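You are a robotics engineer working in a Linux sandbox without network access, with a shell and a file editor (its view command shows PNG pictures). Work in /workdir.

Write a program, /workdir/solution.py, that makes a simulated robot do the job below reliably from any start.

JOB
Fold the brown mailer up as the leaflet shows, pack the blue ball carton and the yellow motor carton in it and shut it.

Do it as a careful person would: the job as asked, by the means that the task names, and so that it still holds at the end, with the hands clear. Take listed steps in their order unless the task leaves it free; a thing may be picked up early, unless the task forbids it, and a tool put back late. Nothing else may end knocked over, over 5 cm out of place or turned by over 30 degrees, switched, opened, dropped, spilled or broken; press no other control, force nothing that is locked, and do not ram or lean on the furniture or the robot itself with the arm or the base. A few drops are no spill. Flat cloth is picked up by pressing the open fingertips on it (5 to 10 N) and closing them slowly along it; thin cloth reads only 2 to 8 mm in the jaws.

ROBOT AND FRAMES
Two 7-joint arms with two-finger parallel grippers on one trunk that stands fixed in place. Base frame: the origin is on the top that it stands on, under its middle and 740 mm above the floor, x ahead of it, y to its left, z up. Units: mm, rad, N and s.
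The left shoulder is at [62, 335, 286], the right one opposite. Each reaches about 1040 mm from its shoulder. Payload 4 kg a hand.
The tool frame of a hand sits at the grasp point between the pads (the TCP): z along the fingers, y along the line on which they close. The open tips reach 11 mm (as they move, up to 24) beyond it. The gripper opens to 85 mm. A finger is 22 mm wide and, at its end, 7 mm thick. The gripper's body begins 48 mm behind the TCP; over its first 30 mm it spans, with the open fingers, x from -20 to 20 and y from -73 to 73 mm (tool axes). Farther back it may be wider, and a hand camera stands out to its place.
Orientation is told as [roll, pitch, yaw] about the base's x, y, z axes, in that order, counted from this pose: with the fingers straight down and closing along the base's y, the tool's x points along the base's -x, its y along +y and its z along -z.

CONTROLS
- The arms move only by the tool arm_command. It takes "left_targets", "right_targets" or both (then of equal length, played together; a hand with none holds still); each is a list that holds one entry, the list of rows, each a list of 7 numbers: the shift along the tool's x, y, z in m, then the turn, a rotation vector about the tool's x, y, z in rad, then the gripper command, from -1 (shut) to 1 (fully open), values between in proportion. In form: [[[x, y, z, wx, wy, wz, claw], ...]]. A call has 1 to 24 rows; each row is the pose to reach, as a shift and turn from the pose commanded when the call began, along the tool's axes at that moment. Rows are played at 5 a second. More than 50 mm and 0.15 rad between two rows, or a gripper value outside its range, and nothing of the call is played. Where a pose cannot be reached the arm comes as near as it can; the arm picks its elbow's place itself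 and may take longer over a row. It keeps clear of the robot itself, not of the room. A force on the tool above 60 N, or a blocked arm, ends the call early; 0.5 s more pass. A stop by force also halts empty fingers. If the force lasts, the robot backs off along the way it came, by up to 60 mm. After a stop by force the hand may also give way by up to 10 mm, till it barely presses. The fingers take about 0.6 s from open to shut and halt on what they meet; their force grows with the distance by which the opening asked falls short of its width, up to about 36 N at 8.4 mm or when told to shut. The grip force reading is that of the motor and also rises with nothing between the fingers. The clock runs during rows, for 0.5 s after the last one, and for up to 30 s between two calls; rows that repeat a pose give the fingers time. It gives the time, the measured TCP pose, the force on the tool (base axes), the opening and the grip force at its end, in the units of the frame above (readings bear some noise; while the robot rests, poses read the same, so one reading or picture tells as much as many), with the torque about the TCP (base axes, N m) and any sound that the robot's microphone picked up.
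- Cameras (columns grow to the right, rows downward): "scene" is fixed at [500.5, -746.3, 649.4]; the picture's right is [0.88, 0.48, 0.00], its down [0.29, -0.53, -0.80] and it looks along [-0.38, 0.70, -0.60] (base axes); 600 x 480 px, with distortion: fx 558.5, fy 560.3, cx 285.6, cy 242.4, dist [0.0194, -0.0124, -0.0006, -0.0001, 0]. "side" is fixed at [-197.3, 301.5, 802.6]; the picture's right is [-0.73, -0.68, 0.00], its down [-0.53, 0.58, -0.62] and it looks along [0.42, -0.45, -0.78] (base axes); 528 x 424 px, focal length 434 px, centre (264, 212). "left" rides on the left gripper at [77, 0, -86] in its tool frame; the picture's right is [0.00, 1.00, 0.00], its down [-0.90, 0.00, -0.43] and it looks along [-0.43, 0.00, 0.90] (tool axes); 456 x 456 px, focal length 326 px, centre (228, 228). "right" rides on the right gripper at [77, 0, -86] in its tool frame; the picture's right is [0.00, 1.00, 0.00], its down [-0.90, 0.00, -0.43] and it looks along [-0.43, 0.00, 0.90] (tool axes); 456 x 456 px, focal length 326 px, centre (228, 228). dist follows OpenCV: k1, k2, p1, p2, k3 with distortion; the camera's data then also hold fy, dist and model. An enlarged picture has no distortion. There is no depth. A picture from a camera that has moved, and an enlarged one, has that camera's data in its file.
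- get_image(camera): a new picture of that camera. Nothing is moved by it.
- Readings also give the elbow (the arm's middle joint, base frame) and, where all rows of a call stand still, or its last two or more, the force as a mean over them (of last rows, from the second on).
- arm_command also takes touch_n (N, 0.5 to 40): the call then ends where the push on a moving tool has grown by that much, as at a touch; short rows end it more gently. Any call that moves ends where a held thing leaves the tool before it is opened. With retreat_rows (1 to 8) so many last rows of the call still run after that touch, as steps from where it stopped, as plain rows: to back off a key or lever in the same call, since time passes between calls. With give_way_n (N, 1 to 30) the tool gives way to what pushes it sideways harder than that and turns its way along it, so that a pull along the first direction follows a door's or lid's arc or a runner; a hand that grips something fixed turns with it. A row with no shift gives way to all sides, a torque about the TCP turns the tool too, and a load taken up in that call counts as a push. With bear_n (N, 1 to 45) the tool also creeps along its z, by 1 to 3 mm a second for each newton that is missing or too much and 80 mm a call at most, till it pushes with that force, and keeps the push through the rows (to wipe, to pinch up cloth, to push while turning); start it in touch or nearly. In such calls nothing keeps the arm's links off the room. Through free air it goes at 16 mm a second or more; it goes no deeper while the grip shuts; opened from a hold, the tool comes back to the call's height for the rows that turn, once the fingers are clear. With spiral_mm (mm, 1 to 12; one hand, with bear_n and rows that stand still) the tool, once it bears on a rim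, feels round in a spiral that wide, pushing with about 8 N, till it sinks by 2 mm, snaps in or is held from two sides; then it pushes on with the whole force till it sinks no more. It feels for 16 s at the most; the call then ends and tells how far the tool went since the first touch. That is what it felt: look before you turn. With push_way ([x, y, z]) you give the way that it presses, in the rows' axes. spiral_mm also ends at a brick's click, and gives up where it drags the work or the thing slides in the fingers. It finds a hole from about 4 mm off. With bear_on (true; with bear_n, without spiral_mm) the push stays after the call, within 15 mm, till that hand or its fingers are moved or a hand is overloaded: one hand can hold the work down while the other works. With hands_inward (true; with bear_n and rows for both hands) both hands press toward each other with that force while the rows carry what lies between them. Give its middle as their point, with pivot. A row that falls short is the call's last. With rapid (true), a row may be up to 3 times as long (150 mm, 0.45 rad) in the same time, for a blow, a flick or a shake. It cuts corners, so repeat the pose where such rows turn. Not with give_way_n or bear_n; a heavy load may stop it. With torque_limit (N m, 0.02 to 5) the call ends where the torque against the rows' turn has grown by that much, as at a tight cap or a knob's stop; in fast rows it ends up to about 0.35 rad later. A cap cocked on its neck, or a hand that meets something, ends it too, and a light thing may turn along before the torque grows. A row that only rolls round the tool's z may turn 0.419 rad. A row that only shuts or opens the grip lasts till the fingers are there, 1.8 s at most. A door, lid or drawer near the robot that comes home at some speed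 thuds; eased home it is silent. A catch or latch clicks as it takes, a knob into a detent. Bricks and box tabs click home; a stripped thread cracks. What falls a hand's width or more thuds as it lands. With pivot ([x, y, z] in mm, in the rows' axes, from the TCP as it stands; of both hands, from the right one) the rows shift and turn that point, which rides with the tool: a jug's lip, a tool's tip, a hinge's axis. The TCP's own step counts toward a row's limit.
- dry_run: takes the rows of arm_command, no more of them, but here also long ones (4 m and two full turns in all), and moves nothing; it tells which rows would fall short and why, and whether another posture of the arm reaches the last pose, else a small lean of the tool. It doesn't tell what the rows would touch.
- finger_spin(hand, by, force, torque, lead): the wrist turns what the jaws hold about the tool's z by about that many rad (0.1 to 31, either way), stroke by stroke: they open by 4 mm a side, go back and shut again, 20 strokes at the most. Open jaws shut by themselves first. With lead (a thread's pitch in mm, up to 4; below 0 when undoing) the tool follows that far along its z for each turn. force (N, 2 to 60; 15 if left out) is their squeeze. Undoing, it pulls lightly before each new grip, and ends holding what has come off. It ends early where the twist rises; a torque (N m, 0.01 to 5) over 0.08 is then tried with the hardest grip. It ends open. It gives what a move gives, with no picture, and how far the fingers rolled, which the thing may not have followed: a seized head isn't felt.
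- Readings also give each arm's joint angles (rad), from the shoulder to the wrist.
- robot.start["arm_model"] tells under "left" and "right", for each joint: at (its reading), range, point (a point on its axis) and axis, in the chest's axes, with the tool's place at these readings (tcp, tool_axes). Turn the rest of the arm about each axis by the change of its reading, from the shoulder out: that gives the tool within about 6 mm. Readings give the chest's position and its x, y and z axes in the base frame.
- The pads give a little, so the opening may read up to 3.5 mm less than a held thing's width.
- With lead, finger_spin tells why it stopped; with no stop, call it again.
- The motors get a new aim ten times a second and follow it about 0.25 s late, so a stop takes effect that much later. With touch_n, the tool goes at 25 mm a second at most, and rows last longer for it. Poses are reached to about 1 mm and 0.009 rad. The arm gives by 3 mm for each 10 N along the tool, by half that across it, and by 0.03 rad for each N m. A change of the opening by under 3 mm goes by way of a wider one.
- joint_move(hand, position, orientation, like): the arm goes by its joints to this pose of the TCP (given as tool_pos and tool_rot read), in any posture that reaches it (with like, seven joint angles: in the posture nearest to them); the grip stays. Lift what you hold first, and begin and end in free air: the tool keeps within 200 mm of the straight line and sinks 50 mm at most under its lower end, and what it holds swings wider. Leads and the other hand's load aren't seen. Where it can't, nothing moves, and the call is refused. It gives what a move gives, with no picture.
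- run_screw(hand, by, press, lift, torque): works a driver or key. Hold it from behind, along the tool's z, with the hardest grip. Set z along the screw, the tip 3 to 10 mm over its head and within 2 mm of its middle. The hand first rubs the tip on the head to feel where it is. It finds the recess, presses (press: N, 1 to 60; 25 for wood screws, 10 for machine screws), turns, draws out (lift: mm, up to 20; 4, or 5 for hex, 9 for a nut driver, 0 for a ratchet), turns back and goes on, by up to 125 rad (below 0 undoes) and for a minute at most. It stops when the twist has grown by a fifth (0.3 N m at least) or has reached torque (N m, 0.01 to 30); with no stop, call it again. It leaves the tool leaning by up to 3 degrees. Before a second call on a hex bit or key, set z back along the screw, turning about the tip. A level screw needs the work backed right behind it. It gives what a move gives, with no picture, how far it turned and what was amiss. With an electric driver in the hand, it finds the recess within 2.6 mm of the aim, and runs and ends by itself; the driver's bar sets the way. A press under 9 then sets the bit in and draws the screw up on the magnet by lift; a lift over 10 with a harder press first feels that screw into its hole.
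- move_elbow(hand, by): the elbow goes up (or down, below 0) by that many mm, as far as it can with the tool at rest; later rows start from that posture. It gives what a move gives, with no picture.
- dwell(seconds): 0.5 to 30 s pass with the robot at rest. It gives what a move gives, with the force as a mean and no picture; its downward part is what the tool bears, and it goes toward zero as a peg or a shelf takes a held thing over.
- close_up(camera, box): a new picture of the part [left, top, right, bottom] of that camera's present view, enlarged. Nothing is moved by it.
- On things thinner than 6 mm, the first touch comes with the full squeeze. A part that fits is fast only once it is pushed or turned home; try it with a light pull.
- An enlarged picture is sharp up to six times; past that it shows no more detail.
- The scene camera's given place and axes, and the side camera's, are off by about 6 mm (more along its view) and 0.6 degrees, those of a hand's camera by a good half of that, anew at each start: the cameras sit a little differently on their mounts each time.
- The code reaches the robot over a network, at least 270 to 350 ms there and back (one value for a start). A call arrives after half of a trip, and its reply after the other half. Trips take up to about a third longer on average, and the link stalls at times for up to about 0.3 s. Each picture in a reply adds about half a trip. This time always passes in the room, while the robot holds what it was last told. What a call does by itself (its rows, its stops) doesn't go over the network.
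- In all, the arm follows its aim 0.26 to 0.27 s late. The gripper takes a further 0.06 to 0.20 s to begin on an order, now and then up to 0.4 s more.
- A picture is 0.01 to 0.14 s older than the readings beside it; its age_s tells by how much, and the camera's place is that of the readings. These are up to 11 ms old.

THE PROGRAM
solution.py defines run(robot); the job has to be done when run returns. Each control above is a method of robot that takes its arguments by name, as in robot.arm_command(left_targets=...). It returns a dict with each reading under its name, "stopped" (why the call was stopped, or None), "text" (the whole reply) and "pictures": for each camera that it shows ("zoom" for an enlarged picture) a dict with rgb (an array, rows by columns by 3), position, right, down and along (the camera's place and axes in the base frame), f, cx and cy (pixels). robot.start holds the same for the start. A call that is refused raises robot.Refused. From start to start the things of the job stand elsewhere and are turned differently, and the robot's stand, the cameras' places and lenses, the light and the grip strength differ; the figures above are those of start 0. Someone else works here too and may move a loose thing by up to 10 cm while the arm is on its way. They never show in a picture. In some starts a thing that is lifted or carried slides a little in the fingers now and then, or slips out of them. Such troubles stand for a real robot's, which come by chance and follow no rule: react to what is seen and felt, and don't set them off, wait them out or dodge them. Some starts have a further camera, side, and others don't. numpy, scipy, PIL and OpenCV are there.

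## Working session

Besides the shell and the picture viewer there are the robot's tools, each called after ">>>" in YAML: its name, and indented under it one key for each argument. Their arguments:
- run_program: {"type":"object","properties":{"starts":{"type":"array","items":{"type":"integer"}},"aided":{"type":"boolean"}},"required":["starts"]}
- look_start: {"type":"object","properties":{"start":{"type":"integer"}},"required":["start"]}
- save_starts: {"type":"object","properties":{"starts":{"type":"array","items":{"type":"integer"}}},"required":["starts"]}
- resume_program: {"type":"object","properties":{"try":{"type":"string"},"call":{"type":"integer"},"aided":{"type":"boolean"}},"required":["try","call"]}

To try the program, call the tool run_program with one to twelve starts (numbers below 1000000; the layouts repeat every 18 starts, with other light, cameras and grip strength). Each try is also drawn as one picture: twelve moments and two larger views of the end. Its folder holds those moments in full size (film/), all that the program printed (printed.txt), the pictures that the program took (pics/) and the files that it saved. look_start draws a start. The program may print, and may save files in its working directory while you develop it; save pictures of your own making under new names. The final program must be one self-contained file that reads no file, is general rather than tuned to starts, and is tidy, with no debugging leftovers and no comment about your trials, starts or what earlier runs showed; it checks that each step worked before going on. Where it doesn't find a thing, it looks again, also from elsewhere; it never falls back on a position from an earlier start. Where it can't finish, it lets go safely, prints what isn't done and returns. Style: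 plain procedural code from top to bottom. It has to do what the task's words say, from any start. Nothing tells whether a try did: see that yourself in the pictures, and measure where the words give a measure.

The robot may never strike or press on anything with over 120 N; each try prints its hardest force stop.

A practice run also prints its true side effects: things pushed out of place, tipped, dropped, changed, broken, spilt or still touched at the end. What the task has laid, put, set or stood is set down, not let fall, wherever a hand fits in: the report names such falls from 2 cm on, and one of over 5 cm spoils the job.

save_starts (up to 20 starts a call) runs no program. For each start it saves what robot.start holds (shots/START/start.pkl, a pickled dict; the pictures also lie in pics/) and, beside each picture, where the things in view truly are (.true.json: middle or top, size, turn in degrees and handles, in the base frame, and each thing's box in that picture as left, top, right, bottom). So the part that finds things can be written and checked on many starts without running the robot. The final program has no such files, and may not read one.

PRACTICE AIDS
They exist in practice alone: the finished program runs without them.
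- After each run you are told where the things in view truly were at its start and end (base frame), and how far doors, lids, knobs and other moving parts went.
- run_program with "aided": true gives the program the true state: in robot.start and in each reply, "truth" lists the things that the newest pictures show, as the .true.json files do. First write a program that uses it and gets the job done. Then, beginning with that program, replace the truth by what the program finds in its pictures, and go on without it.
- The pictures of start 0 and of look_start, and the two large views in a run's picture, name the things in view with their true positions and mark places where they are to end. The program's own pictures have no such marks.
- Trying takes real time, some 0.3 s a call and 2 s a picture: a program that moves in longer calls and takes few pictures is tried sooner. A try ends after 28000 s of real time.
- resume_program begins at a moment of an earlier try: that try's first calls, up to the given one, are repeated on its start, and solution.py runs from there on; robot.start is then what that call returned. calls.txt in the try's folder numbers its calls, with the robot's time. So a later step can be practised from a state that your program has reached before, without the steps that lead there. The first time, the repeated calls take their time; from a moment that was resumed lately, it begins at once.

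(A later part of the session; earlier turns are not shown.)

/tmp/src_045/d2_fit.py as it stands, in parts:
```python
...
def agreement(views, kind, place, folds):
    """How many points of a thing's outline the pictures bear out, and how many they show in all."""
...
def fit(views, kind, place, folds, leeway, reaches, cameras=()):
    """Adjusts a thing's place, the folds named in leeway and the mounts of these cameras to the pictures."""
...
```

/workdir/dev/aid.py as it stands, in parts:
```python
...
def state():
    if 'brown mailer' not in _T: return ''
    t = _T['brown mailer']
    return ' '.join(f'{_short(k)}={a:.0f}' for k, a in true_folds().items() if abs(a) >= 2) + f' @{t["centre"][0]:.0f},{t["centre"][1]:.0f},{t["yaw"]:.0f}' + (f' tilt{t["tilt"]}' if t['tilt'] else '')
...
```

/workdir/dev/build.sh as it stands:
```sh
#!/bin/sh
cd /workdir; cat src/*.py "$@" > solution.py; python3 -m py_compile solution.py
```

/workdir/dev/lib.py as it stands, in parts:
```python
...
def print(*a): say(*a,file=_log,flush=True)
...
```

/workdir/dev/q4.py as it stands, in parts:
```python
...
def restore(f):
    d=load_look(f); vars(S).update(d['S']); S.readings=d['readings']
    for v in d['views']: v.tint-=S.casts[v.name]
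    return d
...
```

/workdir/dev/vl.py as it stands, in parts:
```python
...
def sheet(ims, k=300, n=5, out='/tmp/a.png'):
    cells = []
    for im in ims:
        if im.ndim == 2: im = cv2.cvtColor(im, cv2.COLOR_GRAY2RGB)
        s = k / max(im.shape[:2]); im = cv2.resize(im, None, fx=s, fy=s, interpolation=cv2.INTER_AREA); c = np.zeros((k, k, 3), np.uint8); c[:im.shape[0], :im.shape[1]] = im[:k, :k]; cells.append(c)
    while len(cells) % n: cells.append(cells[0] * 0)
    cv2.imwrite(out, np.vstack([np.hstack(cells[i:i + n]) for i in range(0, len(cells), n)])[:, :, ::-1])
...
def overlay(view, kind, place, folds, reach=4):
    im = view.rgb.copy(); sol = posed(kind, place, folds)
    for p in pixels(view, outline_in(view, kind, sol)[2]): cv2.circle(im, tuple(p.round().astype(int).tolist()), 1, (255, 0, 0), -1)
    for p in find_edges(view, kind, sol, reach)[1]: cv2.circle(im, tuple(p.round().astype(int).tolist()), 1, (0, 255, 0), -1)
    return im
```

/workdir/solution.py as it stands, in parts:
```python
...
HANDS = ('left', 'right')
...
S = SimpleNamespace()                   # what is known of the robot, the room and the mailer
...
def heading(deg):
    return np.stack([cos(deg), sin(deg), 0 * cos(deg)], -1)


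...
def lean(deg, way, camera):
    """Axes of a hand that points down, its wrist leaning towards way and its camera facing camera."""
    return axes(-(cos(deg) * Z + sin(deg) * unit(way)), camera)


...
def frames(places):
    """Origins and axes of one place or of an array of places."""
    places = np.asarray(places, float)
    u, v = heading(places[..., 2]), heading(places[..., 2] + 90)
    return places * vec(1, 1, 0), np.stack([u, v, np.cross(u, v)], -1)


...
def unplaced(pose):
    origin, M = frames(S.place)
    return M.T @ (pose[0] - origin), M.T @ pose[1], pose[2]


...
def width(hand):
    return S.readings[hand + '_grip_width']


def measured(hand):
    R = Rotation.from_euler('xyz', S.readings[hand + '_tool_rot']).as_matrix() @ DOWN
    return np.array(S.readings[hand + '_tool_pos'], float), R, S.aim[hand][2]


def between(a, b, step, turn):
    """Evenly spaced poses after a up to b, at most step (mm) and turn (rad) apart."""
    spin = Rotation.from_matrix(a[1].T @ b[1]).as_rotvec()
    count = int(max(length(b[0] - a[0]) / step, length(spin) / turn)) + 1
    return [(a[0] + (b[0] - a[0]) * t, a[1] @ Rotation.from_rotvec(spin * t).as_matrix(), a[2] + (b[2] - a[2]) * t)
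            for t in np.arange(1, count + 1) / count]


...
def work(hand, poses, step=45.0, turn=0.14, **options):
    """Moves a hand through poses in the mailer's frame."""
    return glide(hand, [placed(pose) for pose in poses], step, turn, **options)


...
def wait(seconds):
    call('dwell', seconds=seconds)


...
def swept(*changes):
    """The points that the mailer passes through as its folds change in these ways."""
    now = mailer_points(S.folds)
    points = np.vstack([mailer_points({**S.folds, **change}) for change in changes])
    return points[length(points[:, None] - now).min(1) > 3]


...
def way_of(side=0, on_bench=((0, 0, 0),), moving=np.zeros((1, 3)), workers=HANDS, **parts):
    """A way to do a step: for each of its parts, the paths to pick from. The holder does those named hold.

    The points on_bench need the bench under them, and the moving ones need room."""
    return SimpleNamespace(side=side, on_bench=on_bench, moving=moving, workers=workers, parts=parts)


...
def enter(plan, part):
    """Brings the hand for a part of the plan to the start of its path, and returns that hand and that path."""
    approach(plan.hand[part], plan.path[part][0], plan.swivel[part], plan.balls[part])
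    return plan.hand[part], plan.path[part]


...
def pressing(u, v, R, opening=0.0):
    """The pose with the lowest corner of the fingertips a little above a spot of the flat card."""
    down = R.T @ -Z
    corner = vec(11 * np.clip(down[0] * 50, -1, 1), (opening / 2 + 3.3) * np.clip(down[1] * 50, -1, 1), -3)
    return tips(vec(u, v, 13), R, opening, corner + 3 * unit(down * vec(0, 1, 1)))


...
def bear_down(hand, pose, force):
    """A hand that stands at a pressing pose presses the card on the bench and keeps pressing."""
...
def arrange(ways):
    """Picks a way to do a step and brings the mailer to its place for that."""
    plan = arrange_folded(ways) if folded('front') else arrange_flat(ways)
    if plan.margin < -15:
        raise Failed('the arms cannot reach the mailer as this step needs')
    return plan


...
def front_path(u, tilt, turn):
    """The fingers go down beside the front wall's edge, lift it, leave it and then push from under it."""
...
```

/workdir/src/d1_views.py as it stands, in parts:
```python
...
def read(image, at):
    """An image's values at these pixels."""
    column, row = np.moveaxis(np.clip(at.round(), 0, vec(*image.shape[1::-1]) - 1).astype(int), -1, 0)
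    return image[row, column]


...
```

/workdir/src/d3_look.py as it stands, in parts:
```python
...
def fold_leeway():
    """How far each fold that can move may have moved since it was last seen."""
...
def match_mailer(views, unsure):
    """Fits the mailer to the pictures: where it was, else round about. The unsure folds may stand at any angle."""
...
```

```bash
cd /workdir && sed -n 33,47p runs/046_start1020/log.txt | cut -c1-900; grep -n -i "limit\|hardest" runs/046_start1020/printed.txt runs/045_start1019/printed.txt | head; sed -n 44,52p runs/045_start1019/calls.txt | cut -c1-250; grep -h "bear_down>press" runs/04[1-6]*/log.txt | grep raise_front | awk '{print $5,$6,$7,$8,$9,$10,$11,$12,$13}' | sed 's/q\[.*//' | head -70 | cut -c1-60 | paste - - 
```

```text
#47 78/100 arm_c raise_front>bear_down>press l tip[-9 36  7] F[ 7.   1.5 30.9] w83.7 q[ 1.7  0.8  0.3  1.8  0.6  0.2 -1.4]  @223,-202,98  
#48 84/103 joint enter>approach>swing_to r tip[  30 -134  289] F[-0.6  0.3 -0.2] w85.3 q[ 0.5  0.1 -0.   1.8  0.   1.3 -0.4]  @223,-202,98  
#49 88/105 arm_c raise_front>enter>approach r tip[  31 -131   11] F[-0.1  0.  -0.2] w0.0 q[ 0.5  0.6 -0.   2.2  0.   0.4 -0.4]  @223,-202,98  
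#50 94/109 arm_c raise_front r tip[  31 -126    1] F[ 0.1 -0.6 -0.3] w0.0 q[ 0.6  0.6  0.   2.3  0.   0.3 -0.4]  @219,-204,99 stopped in row 13 (left hand): the force on the tool passed its limit at 60 N (the reading 
!! back_off Blocked('the right hand did not get through (stopped in row 13 (left hand): the force on the tool passed its limit at 60 N (the readings are from after the stop); the commanded pose is now the measured one)')
#51 98/110 arm_c back_off>back_off r tip[  30 -127   50] F[ 0.  -1.1 -0.1] w0.0 q[ 0.6  0.5 -0.   2.2  0.   0.4 -0.4]  @220,-204,99  
#52 101/112 arm_c back_off>back_off>rise r tip[  32 -128  276] F[ 0.5  0.  -0.5] w0.0 q[ 0.6  0.1 -0.   1.8  0.   1.2 -0.4]  @220,-204,99  
#53 103/114 arm_c back_off>back_off>set_grip l tip[-9 36  8] F[-0.5  0.1  2.5] w84.9 q[ 1.7  0.8  0.3  1.8  0.6  0.2 -1.4]  @220,-204,99  
#54 105/116 arm_c back_off>back_off l tip[ 6 50 54] F[ 0.2 -0.5 -0.3] w85.0 q[ 1.7  0.7  0.2  1.9  0.6  0.3 -1.4]  @220,-204,99  
#55 107/118 arm_c back_off>back_off>rise l tip[  5  52 291] F[-0.9 -0.4 -0.6] w85.0 q[ 1.6  0.4  0.   1.5  0.4  1.  -1. ]  @220,-204,99  
  detour left [ 1.6  0.4  0.   1.5  0.4  1.  -1. ] [ 1.9  0.3  0.7  1.6  0.1  1.4 -0.3] [ 2.1  0.2  1.8  1.8 -0.2  1.4  0.3] [224.   9. 314.]
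#56 110/121 joint park>travel>swing_to l tip[210 -35 304] F[0.4 0.  0. ] w85.0 q[ 1.8  0.2  0.7  1.6  0.1  1.4 -0.3]  @220,-204,99  
#57 115/125 joint park>travel>swing_to l tip[ 363 -154  329] F[-0.5  0.2  0.6] w85.0 q[ 2.2  0.2  2.   1.8 -0.2  1.4  0.4]  @220,-204,99  
#58 118/127 joint park>travel>swing_to r tip[  78 -281  461] F[-0.2 -0.1 -0.1] w0.0 q[ 0.5 -0.  -0.   1.5  0.   1.   0. ]  @220,-204,99  
  look003 ['sc', 'si'] 291/295 doubt 1.4 1.4s [-1.7  0.6  0.2] {}
runs/046_start1020/printed.txt:1:#37 t66 survey; Trying again, since the right hand did not get through (stopped in row 13 (left hand): the force on the tool passed its limit at 60 N (the readings are from after the stop); the commanded pose is now the measured one).
runs/045_start1019/printed.txt:1:Trying again, since the right hand did not get through (stopped in row 13 (left hand): the force on the tool passed its limit at 60 N (the readings are from after the stop); the commanded pose is now the measured one).
44 106.9 s arm_command
45 111.9 s arm_command
46 113.3 s arm_command
47 115.3 s arm_command
48 115.7 s get_image
49 116.2 s get_image
50 116.7 s get_image
51 117.2 s get_image
52 125.3 s joint_move
l tip[-1 20 7] F[ 4.1 4. 34.5] w83.5	l tip[-5 27 6] F[ 6.7 4.3 31.2] w82.9
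l tip[-1 20 7] F[ 4.2 2.3 34.7] w84.2	r tip[ 5 27 6] F[-6.9 1.5 32.5] w84.6
r tip[ 6 28 6] F[-7.3 0.8 31.1] w87.0	l tip[-6 26 7] F[ 4.2 -2.7 33.8] w86.1
l tip[-7 30 7] F[ 5.7 0.4 33.7] w86.5	r tip[ 4 27 7] F[-5.9 2.5 32.1] w85.0
l tip[-4 27 7] F[ 7.4 1.1 31.5] w87.0	r tip[ 5 28 7] F[-5.4 -1.2 31.6] w85.3
l tip[ 4 26 7] F[-6.5 0.9 33.4] w83.5	l tip[-6 28 7] F[ 6.8 0.5 32.6] w85.2
l tip[ 0 20 7] F[ 2. 3.5 34.7]	l tip[ 1 20 6] F[-4.8 0.2 31.4] w85.7
r tip[-7 36 7] F[-2. -2.2 34.9] w82.9 	l tip[-1 19 7] F[ 4.3 0.8 33. ]
l tip[ 6 33 7] F[ 3.6 1. 32.5]	l tip[-1 19 7] F[ 4.3 6.8 32. ]
r tip[ 4 27 7] F[-4.9 3.2 30.1] w86.9	l tip[-6 28 7] F[ 7. 2.9 31.3] w83.8
r tip[ 8 37 7] F[-4.2 -4.2 30.9] w85.7	r tip[ 7 29 7] F[-3.7 -3.8 29.8] w85.8
l tip[ 5 28 7] F[-5.4 0.7 32.1] w85.1	l tip[-9 36 7] F[ 6.8 1.3 29. ]
l tip[ 0 19 7] F[ 2. 5.4 31.5]	l tip[ 5 28 7] F[-5.4 1.8 31.4] w83.4
l tip[-1 20 7] F[ 4.9 2.2 33.2] w83.5	l tip[-1 19 7] F[ 4. 4.1 32.2] w84.5
l tip[-1 21 7] F[ 4.1 4.6 32.5] w86.1	r tip[ 5 28 7] F[-7. 1.3 31.1] w82.8
l tip[-6 28 7] F[ 5.7 -0.1 32.2] w84.8	l tip[ 7 35 7] F[ 4.5 1.3 33.6]
r tip[ 5 27 7] F[-7.4 2.4 33.3] w85.1	l tip[-1 20 7] F[ 2.1 8.1 31.6] w83.2
r tip[10 37 7] F[-4.5 -3.1 30.6] w86.5 	r tip[ 6 29 7] F[-3.6 -3.9 30.5] w86.1
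r tip[ 5 28 7] F[-5. -1.5 29.7] w86.4	r tip[ 6 28 7] F[-3.9 -0.8 30.1] w86.4
l tip[ 5 27 6] F[-5.1 -0.2 29.9] w86.8	l tip[-5 26 7] F[ 3.6 7.1 31.7] w86.1
l tip[-8 36 7] F[ 7.9 0.4 31.5] w84.1	l tip[ 5 29 7] F[-5.8 2. 32.6] w84.4
r tip[ 5 28 7] F[-5.3 3.4 29.9] w86.2	l tip[-9 36 7] F[10. 3.6 32.5] w83.8 
l tip[-9 36 7] F[ 7. 1.5 30.9] w83.7	l tip[-9 36 7] F[10.1 2.7 29.6] w84.1 
l tip[-8 36 7] F[10.5 1.9 30.2] w84.0 	l tip[ 6 28 7] F[-6.8 1.1 33.3] w83.3
```

```bash
cd /workdir && cat dev/res.py; ls runs/046_start1020/state*; cat > /tmp/exp1.py <<'EOF'

def raise_front():
    holds = {(turn, camera): [pressing(0, 30 + abs(turn) / 4, lean(25, way, camera * way), 80)]
             for turn in (0, 25, -25, 50, -50) for way in [heading(90 + turn)] for camera in (1, -1)}
    paths = {(u, turn): front_path(u, 35, turn) for u, turn in ((30, 0), (-30, 0), (30, 30), (-30, -30))}
    moving = swept({'front': 30}, {'front': 90}, {'front': 145})
    plan = arrange([way_of(0, [(0, -40, 0)], moving, hold=holds, work=paths)])
    holder, path = enter(plan, 'hold')
    bear_down(holder, path[0], 33)
    def show(tag):
        M = frames(S.place)[1]
        print(tag, round(S.readings['time_s'], 1), *[f'{h[0]} {unplaced(measured(h))[0]} F{M.T @ S.readings[h + "_contact_force"]} w{width(h)}' for h in HANDS], state())
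    for i in range(5):
        wait(0.5); show('w')
    hand, path = enter(plan, 'work'); show('entered')
    work(hand, path[1:2], step=2.5); show('down')
    for pose in between(path[1], path[2], 2.5, 1) + [path[2]] * 3:
        work(hand, [pose], step=2.5); show('in')
    raise SystemExit
_run0 = run
def run(robot):
    with suppress(SystemExit): _run0(robot)
EOF
python dev/res.py 046_start1020 37 1 && sh dev/build.sh dev/aid.py /tmp/exp1.py dev/resume.py && tail -22 solution.py
```

```text
"""res.py RUNDIR CALL JOBINDEX : writes dev/resume.py, an overlay that restores the state saved at that call."""
import sys, base64
run, n, k = sys.argv[1], int(sys.argv[2]), int(sys.argv[3])
import pickle; model = pickle.load(open('/workdir/shots/0/start.pkl', 'rb'))['arm_model']
blob = base64.b64encode(open(f'/workdir/runs/{run}/state{n:03}.pkl', 'rb').read()).decode()
open('/workdir/dev/resume.py', 'w').write(f'''
import base64
def begin(robot):
    _note(robot.start); vars(S).update(pickle.loads(base64.b64decode({blob!r}))); S.robot, S.readings = robot, dict(robot.start); _N[0] = {n}; S.model = {model!r}
JOB = JOB[{k}:]
''')
runs/046_start1020/state037.pkl
runs/046_start1020/state144.pkl
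runs/046_start1020/state216.pkl
runs/046_start1020/state243.pkl
runs/046_start1020/state281.pkl
runs/046_start1020/state311.pkl
runs/046_start1020/state353.pkl
runs/046_start1020/state386.pkl
runs/046_start1020/state414.pkl
runs/046_start1020/state453.pkl
runs/046_start1020/state495.pkl
runs/046_start1020/state558.pkl
    moving = swept({'front': 30}, {'front': 90}, {'front': 145})
    plan = arrange([way_of(0, [(0, -40, 0)], moving, hold=holds, work=paths)])
    holder, path = enter(plan, 'hold')
    bear_down(holder, path[0], 33)
    def show(tag):
        M = frames(S.place)[1]
        print(tag, round(S.readings['time_s'], 1), *[f'{h[0]} {unplaced(measured(h))[0]} F{M.T @ S.readings[h + "_contact_force"]} w{width(h)}' for h in HANDS], state())
    for i in range(5):
        wait(0.5); show('w')
    hand, path = enter(plan, 'work'); show('entered')
    work(hand, path[1:2], step=2.5); show('down')
    for pose in between(path[1], path[2], 2.5, 1) + [path[2]] * 3:
        work(hand, [pose], step=2.5); show('in')
    raise SystemExit
_run0 = run
def run(robot):
    with suppress(SystemExit): _run0(robot)

import base64
def begin(robot):
    _note(robot.start); vars(S).update(pickle.loads(base64.b64decode('gASVMhEAAAAAAAB9lCiMBW1vZGVslH2UKIwEbGVmdJR9lCiMAmF0lF2UKEc/0Pe54GD+SEc/3D+717IDHUe/25QxesxO+Uc/+BosZpBX0Uc/yFQ2uPmxMUc/88Swnpjc20dAA1s9B8hLXmWMBXJhbmdllF2UKF2UKEfACG9EkSmIkEdACG9EkSmIkGVdlChHwAGXxvvSc9ZHQAGXxvvSc9ZlXZQoR8AIb0SRKYiQR0AIb0SRKYiQZV2UKEc/od+5OJtSAEdABD7vXsgMdGVdlChHwAhvRJEpiJBHQAhvRJEpiJBlXZQoR8AAVhkRSP2gR0AAVhkRSP2gZV2UKEfACG9EkSmIkEdACG9EkSmIkGVljAVwb2ludJRdlChdlChHQE4AAAAAAABHQHSgAAAAAABHwGAJmZmZmZplXZQoR0BOszMzMzMzR0B08zMzMzMzRwAAAAAAAAAAZV2UKEdAYrmZmZmZmkdAc9zMzMzMzUdAZ8mZmZmZmmVdlChHQG0WZmZmZmZHQHIUzMzMzM1HQHfZmZmZmZplXZQoR0B3iAAAAAAAR0BjRmZmZmZmR0BzozMzMzMzZV2UKEdAfDgAAAAAAEdAVfmZmZmZmkdAcXTMzMzMzWVdlChHQHw0zMzMzM1HQFXzMzMzMzNHQFvzMzMzMzNlZYwEYXhpc5RdlChdlChHAAAAAAAAAABHAAAAAAAAAABHv/AAAAAAAABlXZQoRz/QxJul41P4Rz/u4hllK9PDRwAAAAAAAAAAZV2UKEc/2mMfigkC3ke/vKV6eGwiaEc/7O801qFh5WVdlChHP+NHrhR64UhHP+jkjopx3mpHv8bVz6rNnoRlXZQoRz/mrAgxJul5R7/j+kP+XJHRR7/VD/lyR0U5ZV2UKEc/5Se7L+xW1kc/6AJ1JUYKpke/Gjbi6xxDLWVdlChHvxo24uscQy1HAAAAAAAAAABHv/AAAAAAAABlZYwGc2xpZGVzlF2UKImJiYmJiYlljAN0Y3CUXZQoR0B8NMzMzMzNR0BV8zMzMzMzR8A+MzMzMzMzZYwJdG9vbF9heGVzlF2UKF2UKEe/8AAAAAAAAEc/Gjbi6xxDLUc/Gjbi6xxDLWVdlChHPxo24uscQy1HP/AAAAAAAABHAAAAAAAAAABlXZQoR78aNuLrHEMtRwAAAA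AAAAAAR7/wAAAAAAAAZWV1jAVyaWdodJR9lChoBV2UKEc/4uwX668QI0c/39iDujRD1Ec/75VXFLnLaEc/+iylenhsIke/28qWkadc0Uc/8+kk8ifQKUfABUZeiSJTEWVoB12UKF2UKEfACG9EkSmIkEdACG9EkSmIkGVdlChHwAGXxvvSc9ZHQAGXxvvSc9ZlXZQoR8AIb0SRKYiQR0AIb0SRKYiQZV2UKEc/od+5OJtSAEdABD7vXsgMdGVdlChHwAhvRJEpiJBHQAhvRJEpiJBlXZQoR8AAVhkRSP2gR0AAVhkRSP2gZV2UKEfACG9EkSmIkEdACG9EkSmIkGVlaBBdlChdlChHQE4AAAAAAABHwHSgAAAAAABHwGAJmZmZmZplXZQoR0BPgAAAAAAAR8B06AAAAAAARwAAAAAAAAAAZV2UKEdAYrzMzMzMzUfAcbzMzMzMzUdAZxzMzMzMzWVdlChHQG1mZmZmZmZHwGvJmZmZmZpHQHbzMzMzMzNlXZQoR0B5wzMzMzMzR8BzRMzMzMzNR0ByoAAAAAAAZV2UKEdAf1MzMzMzM0fAdimZmZmZmkdAcIMzMzMzM2VdlChHQH9WZmZmZmZHwHYoAAAAAABHQFgszMzMzM1lZWgZXZQoXZQoRwAAAAAAAAAARwAAAAAAAAAARz/wAAAAAAAAZV2UKEe/4dY4hllK9Uc/6pD/lyR0VEcAAAAAAAAAAGVdlChHv9lc+qzZ6D5Hv9EHyEtdzGRHv+weT3Zf2K5lXZQoRz/TSiM5wOvuRz/ruLrHEMspR7/Zfb9If8uSZV2UKEe/6t4A0bcXWUc/3Bo24uscQ0c/1HX2/SH/LmVdlChHP92rn1WbPQhHP+xa7mMfiglHPzo24uscQy1lXZQoR79SBbwBo24vRz8aNuLrHEMtRz/wAAAAAAAAZWVoIl2UKImJiYmJiYllaCRdlChHQH9ZmZmZmZpHwHYoAAAAAABHwEamZmZmZmZlaCZdlChdlChHv/AAAAAAAABHvyo24uscQy1Hv1IFvAGjbi9lXZQoR78qNuLrHEMtRz/wAAAAAAAAR78aNuLrHEMtZV2UKEc/UgW8AaNuL0e/Gjbi6xxDLUe/8AAAAAAAAGVldXWMBmNsaWNrc5RLAIwGaG9sZGVylE6MBGdyaXCUTowHY2FycmllcpROjAZsaWZ0ZWSUTowFcGxhY2WUjBZudW1weS5fY29yZS5tdWx0aWFycmF5lIwMX3JlY29uc3RydWN0lJOUjAVudW1weZSMB25kYXJyYXmUk5RLAIWUQwFilIeUUpQoSwFLA4WUaFWMBWR0eXBllJOUjAJmOJSJiIeUUpQoSwOMATyUTk5OSv////9K/////0sAdJRiiUMYWnliBx+3a0DUk64G9B1pwGyWcZMSpFhAlHSUYowFZm9sZHOUfZQojARiYXNllEcAAAAAAAAAAIwFZnJvbnSURwAAAAAAAAAAjARiYWNrlEcAAAAAAAAAAIwDbGlklEcAAAAAAAAAAIwEZmxhcJRHAAAAAAAAAACMCWZyb250IGVhcpRLAYaURwAAAAAAAAAAjAhiYWNrIGVhcpRLAYaURwAAAAAAAAAAjAVvdXRlcpRLAYaURwAAAAAAAAAAjAN0b3CUSwGGlEcAAAAAAAAAAIwFaW5uZXKUSwGGlEcAAAAAAAAAAIwJZnJvbnQgdGFilEsBhpRHAAAAAAAAAACMCGJhY2sgdGFilEsBhpRHAAAAAAAAAACMBHdpbmeUSwGGlEcAAAAAAAAAAGhtSv////+GlEcAAAAAAAAAAGhvSv////+GlEcAAAAAAAAAAGhxSv////+GlEcAAAAAAAAAAGhzSv////+GlEcAAAAAAAAAAGh1Sv////+GlEcAAAAAAAAAAGh3Sv////+GlEcAAAAAAAAAAGh5Sv////+GlEcAAAAAAAAAAGh7Sv////+GlEcAAAAAAAAAAHWMBmxvY2tlZJRdlIwHY2FydG9uc5R9lCiMBGJsdWWUaFRoV0sAhZRoWYeUUpQoSwFLA4WUaGGJQxiAvRweyixsQAJ1pSmyBmRAiem3huIHSkCUdJRijAZ5ZWxsb3eUaFRoV0sAhZRoWYeUUpQoSwFLA4WUaGGJQxhXWy/XAfRxQGI1fBPTjV1A03U1xncpT0CUdJRidYwGcGFja2VklH2UjAZibG9ja3OUfZQojAdsZWFmbGV0lGhUaFdLAIWUaFmHlFKUKEsBSwRLA4aUaGGJQ2A6rs+8BUnrPyioY8sQMdK/yAW+2kUO3D8KN2OrjFvuv0KWddF1PdQ/AAAAAAAAAIBClnXRdT3UPwo3Y6uMW+4/AAAAAAAAAIBClnXRdT3Uvwo3Y6uMW+6/AAAAAAAAAACUdJRiaFRoV0sAhZ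RoWYeUUpQoSwFLBIWUaGGJQyCPkm3HXiNDwHpi9R/Dkm9A2a7VzNK3QsBmTCNb5xJ+QJR0lGJHQHDgAAAAAACHlEsBaFRoV0sAhZRoWYeUUpQoSwFLDEsDhpRoXowCZjSUiYiHlFKUKEsDaGJOTk5K/////0r/////SwB0lGKJQ5Aw+WQ/KfnkPgAAAAAErgc/ahZZPwAAAAC60ki+VQd7PwAAAIAvRV6/6gX+PgAAAICohFu//7UDvwAAAIAErge/ahZZvwAAAIBAW3g+Qlt4vwAAAAAu+WQ/L/nkvgAAAAAAAIA/AAAAAAAAAAAuvTuzAACAPwAAAIAAAIC/Lr27swAAAIAu3kwyAACAvwAAAACUdJRiaFRoV0sAhZRoWYeUUpQoSwFLDIWUaGGJQ2AAANDlGsJ3QAAAwDd4vHRAAAAADWrMZkAAAAB57iVNwAAAAONs8GnAAAAAGCbsZsAAAAC8BNQ1QAAAIAEt3W9AAAAAAADgdUCPLdXr/79sQD02gBsAAGTA/In94v//SMCUdJRiSxmHlHWMBXdhbGxzlF2UKGhUaFdLAIWUaFmHlFKUKEsBSwOFlGhhiUMYg6DQ9ucxfz/RrMctw//vPwAAAAAAAAAAlHSUYmhSjAZzY2FsYXKUk5RoYUMIFkggIXEze0CUhpRSlIaUaFRoV0sAhZRoWYeUUpQoSwFLA4WUaGGJQxjRrMctw//vv8mg0PbnMX8/AAAAAAAAAICUdJRiaMNoYUMISpZkvNEke0CUhpRSlIaUaFRoV0sAhZRoWYeUUpQoSwFLA4WUaGGJQxgQn9D25zF/v9Gsxy3D/++/AAAAAAAAAICUdJRiaMNoYUMIZjJhvVapiUCUhpRSlIaUZYwDYWltlH2UKIwEbGVmdJRoVGhXSwCFlGhZh5RSlChLAUsDhZRoYYlDGOjhoSrsMGBA1kI1/KoFYMAAAAAAAMB3QJR0lGJoVGhXSwCFlGhZh5RSlChLAUsDSwOGlGhhiUNIcna3KnVS1z/p5j61tsztP8nIHKVVNPa76+Y+tbbM7T9vdrcqdVLXv1r0fVhrwPE77TvHpw3h4LsRf/2jfyX7O/3//////++/lHSUYmjDaGFDCAAAAAAAQFVAlIaUUpSHlIwFcmlnaHSUaFRoV0sAhZRoWYeUUpQoSwFLA4WUaGGJQxiamZmZmWF/QDMzMzMzM3bAAAAAAADAckCUdJRiaFRoV0sAhZRoWYeUUpQoSwFLA0sDhpRoYYlDSJbWCTnv/++/dcMu0EhicD8+PXb288bgPmPU7/VKYnA/0DhOB+v/7z+JWayERGJgPwAAAAAAAJA7YS2xG01iYD9HL0LO+//vv5R0lGJow2hhQwgAAAAAAEBVQJSGlFKUh5R1jAZtb3VudHOUfZQojAVzY2VuZZRoVGhXSwCFlGhZh5RSlChLAUsIhZRoYYlDQH4riEvViOc/qHu4Lo2s8L/kUkebVhHxP0i7X7q7lJg/8JK4XENJ1T/IRMoVTUnCP8ReNmtd1qY/X6LANG2a0D+UdJRiaCtoVGhXSwCFlGhZh5RSlChLAUsIhZRoYYlDQNY8vGqJBe6/tOxo9YlAEcBeGX55kdMWwCpLpwn4/6m/8YPiNjiqq78YOdFgb+Snv+J72VQN4/a/srgRfdbBxr+UdJRiaANoVGhXSwCFlGhZh5RSlChLAUsIhZRoYYlDQMugFYeqHt8/G+R1Jlv3BkB0dpysa46lP+FtGk2rVLq/bh6UG540oL8AcOCCqKOtvz0Swfe9fPY/DH0GqVf6fD+UdJRijARzaWRllGhUaFdLAIWUaFmHlFKUKEsBSwiFlGhhiUNAd4iiTwH117+AZOSWROfevwWZBgkkfuy/iWgt1Fy3qj+g6MG+H2bQv+UHX7np8dK/osLAXCoUpL8WP4Kh9vS2v5R0lGJ1jAVjYXN0c5R9lChqAgEAAGhUaFdLAIWUaFmHlFKUKEsBSwKFlGiviUMIe7uYvWPdRrqUdJRiaCtoVGhXSwCFlGhZh5RSlChLAUsChZRor4lDCBm4hr3kBLc7lHSUYmgDaFRoV0sAhZRoWYeUUpQoSwFLAoWUaK+JQwiCs/K9iHjTvJR0lGJqFQEAAGhUaFdLAIWUaFmHlFKUKEsBSwKFlGiviUMINLqOPL8PST2UdJRidYwHc2h1bm5lZJRdlIwFZWRnZXOUXZQoaFRoV0sAhZRoWYeUUpQoSwFLA4WUaGGJQxjRrMctw//vP2Sg0PbnMX+/AAAAAAAAAACUdJRiaMNoYUMIL9adK08Kd0CUhpRSlIaUaMdo0WjbZXUu')));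 S.robot, S.readings = robot, dict(robot.start); _N[0] = 37; S.model = {'left': {'at': [0.31782, 0.64333, -0.41853, 1.03603, 0.24679, 1.50674, 2.46598], 'range': [[-3.05433, 3.05433], [-2.19911, 2.19911], [-3.05433, 3.05433], [0.03491, 2.53073], [-3.05433, 3.05433], [-2.04204, 2.04204], [-3.05433, 3.05433]], 'point': [[60.0, 330.0, -128.3], [61.7, 335.1, 0.0], [183.6, 301.7, 168.4], [299.7, 257.4, 338.2], [458.2, 122.4, 326.5], [540.5, 56.2, 319.7], [540.5, 56.0, 152.3]], 'axis': [[0.0, 0.0, -1.0], [0.3124, 0.9499, 0.0], [0.5699, -0.1874, 0.8001], [0.5944, 0.7663, -0.2438], [0.7787, -0.6242, -0.0638], [0.6255, 0.7802, 0.0], [0.0002, -0.0001, -1.0]], 'slides': [False, False, False, False, False, False, False], 'tcp': [540.5, 56.0, 10.2], 'tool_axes': [[-1.0, 0.0, -0.0002], [0.0, 1.0, -0.0001], [0.0002, -0.0001, -1.0]]}, 'right': {'at': [2.08776, -0.5592, 1.27845, 1.78757, 0.53337, 1.53711, 2.26404], 'range': [[-3.05433, 3.05433], [-2.19911, 2.19911], [-3.05433, 3.05433], [0.03491, 2.53073], [-3.05433, 3.05433], [-2.04204, 2.04204], [-3.05433, 3.05433]], 'point': [[60.0, -330.0, -128.3], [64.7, -327.3, 0.0], [125.4, -421.2, 178.4], [176.4, -514.6, 360.0], [305.3, -350.8, 356.3], [372.9, -269.3, 352.8], [372.8, -269.1, 185.3]], 'axis': [[0.0, 0.0, 1.0], [-0.8693, -0.4942, 0.0], [-0.2622, 0.4611, -0.8477], [-0.6517, 0.5633, 0.508], [-0.6387, -0.7688, 0.0331], [-0.7692, 0.639, -0.0002], [-0.0005, -0.0003, 1.0]], 'slides': [False, False, False, False, False, False, False], 'tcp': [372.9, -269.0, 43.3], 'tool_axes': [[-1.0, 0.0, -0.0005], [0.0, 1.0, 0.0003], [0.0005, 0.0003, -1.0]]}}
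JOB = JOB[1:]
```

>>> resume_program:
  try: "046_start1020"
  call: 37
  aided: true

```text
start 1020: the program ran to its end; ended at 1027 s after 441 calls; force stops 0; side effects: none; picture: runs/047_start1020/film.png
truly, at the start (base frame, mm): brown mailer middle [223.0, -202.0, 2.0], turned 99.0 degrees; blue ball carton middle [226.0, 159.0, 13.0], turned -128.0 degrees; brown mailer inside top [219.0, -202.0, 3.0], turned 99.0 degrees; yellow motor carton middle [290.0, 117.0, 14.0], turned -119.0 degrees; brown mailer left front ear middle [322.0, -302.0, 2.0], turned to -0.0 degrees (shut 90.0, open 0.0); order tray middle [258.0, 138.0, 5.0], turned -124.0 degrees; brown mailer right front ear middle [288.0, -77.0, 2.0], turned to -0.0 degrees (shut 90.0, open 0.0); brown mailer left inner wall middle [251.0, -391.0, 2.0], turned to -0.0 degrees (shut 90.0, open 0.0); brown mailer left wall top middle [246.0, -358.0, 2.0], turned to -0.0 degrees (shut 90.0, open 0.0); brown mailer front wall middle [306.0, -189.0, 2.0], turned to -0.0 degrees (shut 90.0, open 0.0); brown mailer left outer wall middle [241.0, -324.0, 2.0], turned to 0.0 degrees (shut 90.0, open 0.0); brown mailer right inner wall middle [195.0, -13.0, 2.0], turned to -0.0 degrees (shut 90.0, open 0.0); brown mailer right wall top middle [200.0, -46.0, 2.0], turned to -0.0 degrees (shut 90.0, open 0.0); brown mailer right outer wall middle [205.0, -79.0, 2.0], turned to 0.0 degrees (shut 90.0, open 0.0); brown mailer left back ear middle [158.0, -326.0, 2.0], turned to 0.0 degrees (shut 90.0, open 0.0)
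truly, at the end (base frame, mm): brown mailer middle [244.0, -462.0, 2.0], turned 11.0 degrees; brown mailer left wall top middle [156.0, -479.0, 63.0], turned to 90.8 degrees (shut 90.0, open 0.0); brown mailer left outer wall middle [152.0, -480.0, 32.0], turned to 89.5 degrees (shut 90.0, open 0.0); brown mailer left lid wing middle [167.0, -476.0, 38.0], turned to 99.3 degrees (shut 90.0, open 0.0); brown mailer left inner wall middle [160.0, -478.0, 32.0], turned to 88.6 degrees (shut 90.0, open 0.0); brown mailer lid middle [244.0, -462.0, 60.0], turned to 91.3 degrees (shut 90.0, open 0.0); order tray middle [258.0, 138.0, 5.0], turned -124.0 degrees; brown mailer front wall middle [255.0, -515.0, 32.0], turned to 89.1 degrees (shut 90.0, open 0.0); brown mailer tuck flap middle [254.0, -512.0, 31.0], turned to 88.3 degrees (shut 90.0, open 0.0); brown mailer back wall middle [234.0, -409.0, 32.0], turned to 91.3 degrees (shut 90.0, open 0.0); brown mailer right wall top middle [333.0, -445.0, 63.0], turned to 90.2 degrees (shut 90.0, open 0.0); brown mailer right lid wing middle [322.0, -446.0, 38.0], turned to 96.4 degrees (shut 90.0, open 0.0); brown mailer right inner wall middle [329.0, -446.0, 33.0], turned to 89.1 degrees (shut 90.0, open 0.0)
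truly, parts that move: brown mailer left front ear turns from 90 (shut) to 0 (open) degrees: -0 at the start, -13.3 to 146.6 on the way, 89.5 at the end; brown mailer right front ear turns from 90 (shut) to 0 (open) degrees: -0 at the start, -13.3 to 145.9 on the way, 89.5 at the end; brown mailer left inner wall turns from 90 (shut) to 0 (open) degrees: -0 at the start, -0.1 to 98.7 on the way, 88.6 at the end; brown mailer left wall top turns from 90 (shut) to 0 (open) degrees: -0 at the start, -0.1 to 99.3 on the way, 90.8 at the end; brown mailer front wall turns from 90 (shut) to 0 (open) degrees: -0 at the start, -0 to 141.3 on the way, 89.1 at the end; brown mailer left outer wall turns from 90 (shut) to 0 (open) degrees: 0 at the start, -1.7 to 90.4 on the way, 89.5 at the end; brown mailer right inner wall turns from 90 (shut) to 0 (open) degrees: -0 at the start, -0.1 to 108.7 on the way, 89.1 at the end; brown mailer right wall top turns from 90 (shut) to 0 (open) degrees: -0 at the start, -0.1 to 99.4 on the way, 90.2 at the end
#63 t143 raise_front; #132 t294 raise_back; #158 t351 fold_ears; #196 t433 fold_ears; #245 t543 roll_side; #289 t634 roll_side; #326 t707 pack; #354 t756 pack; #379 t813 fold_wing; MISS; #416 t892 fold_wing; #476 t1014 shut_lid; The mailer is folded, packed and shut.
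```

```bash
cd /workdir; grep -n -B4 -A3 "MISS" runs/047_start1020/log.txt | cut -c1-260; grep -n "raise_front" runs/047_start1020/log.txt | head -8 | cut -c1-200; echo "JOB = (('x', raise_front),)" > /tmp/exp1b.py; sh dev/build.sh dev/aid.py /tmp/exp1.py dev/resume.py /tmp/exp1b.py; tail -1 solution.py | cut -c1-100
```

```text
312-#393 1023/839 arm_c fold_wing>let_go r tip[-44 -56  77] F[ 0.6  0.4 -1.1] w30.2 q[-0.6  0.4 -0.   2.3 -0.7  0.6 -0.7] front=90 back=89 +fe=90 +be=90 +o=90 +t=90 +i=89 -fe=90 -be=90 -o=90 -t=91 -i=88 -w=100 @319,-288,73  
313-#394 1024/841 arm_c fold_wing>let_go>rise r tip[-45 -54 279] F[ 0.5 -0.3  0.2] w30.2 q[-0.5  0.   0.1  2.  -0.4  1.3 -1.2] front=90 back=89 +fe=90 +be=90 +o=90 +t=90 +i=89 -fe=90 -be=90 -o=90 -t=91 -i=88 -w=100 @319,-288,73  
314-#395 1027/848 joint enter>approach>swing_to r tip[  0  62 277] F[-0.  -0.3 -0.2] w30.2 q[ 0.3 -0.2 -0.   2.1 -0.   1.3  1. ] front=90 back=89 +fe=90 +be=90 +o=90 +t=90 +i=89 -fe=90 -be=90 -o=90 -t=91 -i=88 -w=100 @319,-288,73  
315-  look033 ['sc', 'si', 'ri'] 276/320 doubt 0.6 0.3s [-7.3  1.4 -1.1] {'-i': '95/88'}
316:  MISS [-7.3  1.4 -1.1]
317-#399 1030/852 arm_c pinch_lid>enter>approach r tip[ -2  64 240] F[ 0.1 -0.2  0.6] w85.2 q[ 0.3 -0.2 -0.   2.2 -0.   1.1  1. ] front=90 back=89 +fe=90 +be=90 +o=90 +t=90 +i=89 -fe=90 -be=90 -o=90 -t=91 -i=88 -w=100 @319,-288,73  
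318-#400 1032/856 arm_c fold_wing>pinch_lid r tip[ -1  62 166] F[ 0.5 -0.  -0.5] w85.2 q[ 0.3 -0.1 -0.1  2.4  0.   0.8  0.9] front=90 back=89 +fe=90 +be=90 +o=90 +t=90 +i=89 -fe=90 -be=90 -o=90 -t=91 -i=88 -w=100 @319,-288,73  
319-#401 1035/860 arm_c fold_wing>pinch_lid r tip[ -1  62 153] F[ 0.  -0.7  0.3] w2.8 q[ 0.3 -0.1 -0.1  2.4  0.   0.8  0.9] front=90 back=89 +fe=90 +be=90 +o=90 +t=90 +i=89 -fe=90 -be=90 -o=90 -t=91 -i=88 -w=100 @307,-285,72  
5:#44 64/97 arm_c raise_front>enter>approach l tip[-6 35 18] F[ 0.6  0.4 -0.4] w80.6 q[1.7 0.8 0.2 1.8 0.6 0.3 1.7]  @223,-202,99  
6:#45 66/99 arm_c raise_front>bear_down>touch_card l tip[-7 36  8] F[-0.   0.5  0.6] w80.6 q[1.7 0.8 0.2 1.8 0.6 0.2 1.7]  @223,-202,99 stopped in row 9 (left hand): the force on the tool changed by a
7:#46 69/101 arm_c raise_front>bear_down>press l tip[-8 37  7] F[ 8.8  1.5 32.2] w83.4 q[1.7 0.8 0.2 1.8 0.6 0.2 1.7]  @223,-202,98  
9:#48 81/108 arm_c raise_front>enter>approach r tip[  30 -131   11] F[-0.8 -0.4 -0.8] w0.0 q[ 0.5  0.6 -0.   2.2  0.   0.4 -0.4]  @223,-202,98  
10:#49 86/112 arm_c raise_front r tip[  31 -125    0] F[ -3.5 -13.   -0.4] w0.0 q[ 0.6  0.6  0.   2.3  0.   0.3 -0.4]  @221,-203,99  
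11:#50 95/117 arm_c raise_front r tip[  31 -104   47] F[ 1.8 -8.8  5.4] w0.0 q[ 0.6  0.4 -0.   2.3  0.   0.4 -0.5] front=50 @221,-204,99  
12:#51 98/119 arm_c raise_front r tip[ 31 -90  56] F[-0.1 -7.1  5.5] w0.0 q[ 0.6  0.4 -0.   2.3  0.   0.4 -0.5] front=65 @221,-204,99  
13:#52 105/124 arm_c raise_front r tip[  30 -111   10] F[-0.1 -0.6  0.1] w0.0 q[ 0.3  0.9 -0.1  1.7 -0.1  1.2 -0.2] front=30 @221,-204,99  
JOB = (('x', raise_front),)
```

>>> resume_program:
  try: "046_start1020"
  call: 37
  aided: true

```text
start 1020: the program ran to its end; ended at 126 s after 26 calls; force stops 0; side effects: spares mailer is still touched; spares mailer front is still touched; spares mailer back is still touched; picture: runs/048_start1020/film.png
truly, at the start (base frame, mm): brown mailer middle [223.0, -202.0, 2.0], turned 99.0 degrees; blue ball carton middle [226.0, 159.0, 13.0], turned -128.0 degrees; brown mailer inside top [219.0, -202.0, 3.0], turned 99.0 degrees; yellow motor carton middle [290.0, 117.0, 14.0], turned -119.0 degrees; brown mailer left front ear middle [322.0, -302.0, 2.0], turned to -0.0 degrees (shut 90.0, open 0.0); order tray middle [258.0, 138.0, 5.0], turned -124.0 degrees; brown mailer right front ear middle [288.0, -77.0, 2.0], turned to -0.0 degrees (shut 90.0, open 0.0); brown mailer left inner wall middle [251.0, -391.0, 2.0], turned to -0.0 degrees (shut 90.0, open 0.0); brown mailer left wall top middle [246.0, -358.0, 2.0], turned to -0.0 degrees (shut 90.0, open 0.0); brown mailer front wall middle [306.0, -189.0, 2.0], turned to -0.0 degrees (shut 90.0, open 0.0); brown mailer left outer wall middle [241.0, -324.0, 2.0], turned to 0.0 degrees (shut 90.0, open 0.0); brown mailer right inner wall middle [195.0, -13.0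, 2.0], turned to -0.0 degrees (shut 90.0, open 0.0); brown mailer right wall top middle [200.0, -46.0, 2.0], turned to -0.0 degrees (shut 90.0, open 0.0); brown mailer right outer wall middle [205.0, -79.0, 2.0], turned to 0.0 degrees (shut 90.0, open 0.0); brown mailer left back ear middle [158.0, -326.0, 2.0], turned to 0.0 degrees (shut 90.0, open 0.0)
truly, at the end (base frame, mm): brown mailer middle [219.0, -205.0, 2.0], turned 100.0 degrees; blue ball carton middle [226.0, 159.0, 13.0], turned -128.0 degrees; brown mailer inside top [215.0, -206.0, 3.0], turned 100.0 degrees; yellow motor carton middle [290.0, 117.0, 14.0], turned -119.0 degrees; brown mailer back wall middle [136.0, -219.0, 2.0], turned to 0.0 degrees (shut 90.0, open 0.0); brown mailer front wall middle [302.0, -191.0, 2.0], turned to -0.0 degrees (shut 90.0, open 0.0); brown mailer right front ear middle [282.0, -79.0, 2.0], turned to 0.0 degrees (shut 90.0, open 0.0); brown mailer left back ear middle [157.0, -331.0, 2.0], turned to 0.4 degrees (shut 90.0, open 0.0); brown mailer right back ear middle [118.0, -107.0, 2.0], turned to 1.4 degrees (shut 90.0, open 0.0); brown mailer left outer wall middle [240.0, -327.0, 2.0], turned to 0.3 degrees (shut 90.0, open 0.0); brown mailer lid middle [54.0, -233.0, 2.0], turned to 0.1 degrees (shut 90.0, open 0.0); brown mailer right outer wall middle [199.0, -83.0, 2.0], turned to 0.6 degrees (shut 90.0, open 0.0); brown mailer left front ear middle [320.0, -303.0, 2.0], turned to 0.1 degrees (shut 90.0, open 0.0); brown mailer left wall top middle [246.0, -361.0, 2.0], turned to -0.1 degrees (shut 90.0, open 0.0); brown mailer left lid wing middle [72.0, -336.0, 2.0], turned to 0.0 degrees (shut 90.0, open 0.0); brown mailer right wall top middle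 [193.0, -49.0, 2.0], turned to -0.0 degrees (shut 90.0, open 0.0)
truly, parts that move: brown mailer left front ear turns from 90 (shut) to 0 (open) degrees: -0 at the start, -0 to 0.1 on the way, 0.1 at the end; brown mailer right front ear turns from 90 (shut) to 0 (open) degrees: -0 at the start, -0 to -0 on the way, 0 at the end; brown mailer left inner wall turns from 90 (shut) to 0 (open) degrees: -0 at the start, -0 to -0 on the way, -0 at the end; brown mailer left wall top turns from 90 (shut) to 0 (open) degrees: -0 at the start, -0.1 to -0 on the way, -0.1 at the end; brown mailer front wall turns from 90 (shut) to 0 (open) degrees: -0 at the start, -0 to -0 on the way, -0 at the end; brown mailer left outer wall turns from 90 (shut) to 0 (open) degrees: 0 at the start, 0 to 0.3 on the way, 0.3 at the end; brown mailer right inner wall turns from 90 (shut) to 0 (open) degrees: -0 at the start, -0 to -0 on the way, -0 at the end; brown mailer right wall top turns from 90 (shut) to 0 (open) degrees: -0 at the start, -0 to -0 on the way, -0 at the end
w 102.6 l [-5.1 39.6 16.9] F[ 8.1  0.4 35.1] w83.8 r [-440.9  -70.4  340. ] F[0.1 0.7 0.5] w85.3  @223,-202,98
w 103.9 l [-5.2 39.6 16.9] F[ 7.5  0.9 33.7] w83.8 r [-440.9  -70.4  340. ] F[-0.  -0.1  0.2] w85.3  @223,-202,98
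w 105.2 l [-5.2 39.6 16.9] F[ 7.8  0.9 33.6] w83.8 r [-441.   -70.4  340. ] F[0.4 0.6 0.1] w85.3  @223,-202,98
w 106.5 l [-5.2 39.6 16.9] F[ 7.8  0.7 33.6] w83.8 r [-440.9  -70.4  340. ] F[ 0.8 -0.2 -2.1] w85.3  @223,-202,98
w 107.8 l [-5.3 39.6 16.9] F[ 7.6  1.2 34.3] w83.8 r [-440.9  -70.4  340. ] F[ 0.6  0.1 -0.6] w85.3  @223,-202,98
entered 114.7 l [-5.5 39.6 16.9] F[ 8.3  0.7 33.2] w83.8 r [  31.3 -130.9   35.3] F[0.5 0.1 0.1] w0.1  @223,-202,98
down 116.5 l [-5.5 39.6 16.9] F[ 8.6  1.5 33.8] w83.8 r [  31.3 -129.4   24.2] F[ 0.4 -1.2  0. ] w0.1  @223,-202,98
in 117.5 l [-5.5 39.6 16.9] F[ 7.7  0.8 33.7] w83.8 r [  30.9 -128.    24. ] F[-0.6 -1.3  2.5] w0.1  @223,-202,98
in 118.5 l [-5.5 39.6 16.9] F[ 7.9  1.1 34.7] w83.8 r [  30.9 -127.3   23.9] F[-0.2 -3.8  2.7] w0.1  @223,-202,98
in 119.6 l [-5.6 39.6 16.9] F[ 7.4  1.3 34. ] w83.8 r [  30.8 -127.2   23.9] F[-0.  -7.5  1. ] w0.1  @223,-202,98
in 120.6 l [-5.6 39.7 16.9] F[ 8.2  1.  34.1] w83.8 r [  30.8 -127.    24. ] F[-2.2 -9.8  0.6] w0.1  @223,-202,98
in 121.6 l [-5.6 39.7 16.9] F[ 7.7  1.3 34.3] w83.8 r [  30.9 -126.8   24. ] F[ -3.7 -13.    1.6] w0.1  @223,-202,98
in 122.6 l [-6.8 40.1 16.1] F[ 6.3  1.4 32.1] w85.0 r [  32.2 -122.7   24.2] F[ -1.7 -11.    0.6] w0.1  @220,-205,100
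in 123.6 l [-6.9 40.1 15.9] F[ 6.9  0.9 31.6] w85.5 r [  32.2 -122.6   24.2] F[ -2.5 -10.8   1.1] w0.1  @220,-205,100
in 124.6 l [-6.8 40.2 15.9] F[ 8.2  1.2 31.8] w85.5 r [  32.3 -122.6   24.2] F[ -2.1 -11.2   1.3] w0.1  @219,-205,100
in 125.7 l [-6.9 40.2 15.8] F[ 7.4  1.5 32.4] w85.5 r [  32.3 -122.5   24.2] F[ -1.5 -11.    0.2] w0.1  @219,-205,100
```

```bash
cd /workdir && grep -n "look03[0-5]" runs/047_start1020/log.txt | cut -c1-160; cat > /tmp/q46.py <<'EOF'
import sys
exec(open('/workdir/dev/q4.py').read())
d=restore(sys.argv[1]); print(S.place,d['true_place'])
r=match_mailer(d['views'],d['unsure']); print(r.place,r.share,r.doubt)
t=fit(d['views'],'mailer',d['true_place'],S.folds,fold_leeway(),(6,4)); print(t.place,t.share,t.doubt)
for v in d['views']: print(v.name,agreement([v],'mailer',r.place,r.folds),agreement([v],'mailer',t.place,t.folds))
sheet([overlay(v,'mailer',r.place,r.folds) for v in d['views']],k=500,n=3)
EOF
python /tmp/q46.py runs/047_start1020/look033.pkl
```

```text
299:  look030 ['sc', 'si', 'le', 'ri'] 299/306 doubt 0.6 0.5s [-1.6  0.7 -0.1] {'-i': '95/88'}
305:  look031 ['sc', 'si', 'ri'] 294/298 doubt 0.8 0.1s [-1.  -0.7  0.2] {'-i': '95/88'}
310:  look032 ['sc', 'si', 'ri'] 108/116 doubt 1.4 0.1s [-1.5 -1.1  0.4] {'-i': '95/88', '-w': '96/106'}
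315:  look033 ['sc', 'si', 'ri'] 276/320 doubt 0.6 0.3s [-7.3  1.4 -1.1] {'-i': '95/88'}
331:  look034 ['sc', 'si', 'le', 'ri'] 373/397 doubt 0.5 0.4s [-3.9  1.1 -1.3] {'-i': '95/88'}
336:  look035 ['sc', 'si', 'le', 'ri'] 354/358 doubt 0.6 0.1s [-2.2 -0.4 -0.2] {'-i': '95/88'}
[ 317.5 -289.1   73.4] [ 319. -288.   73.]
[ 311.7 -286.6   71.9] 0.8492307692307692 0.6322692481738856
[ 311.7 -286.6   71.9] 0.8461538461538461 0.6673986843062376
scene (np.int64(70), 102) (np.int64(70), 102)
side (np.int64(109), 114) (np.int64(108), 114)
right (np.int64(97), 104) (np.int64(97), 104)
```

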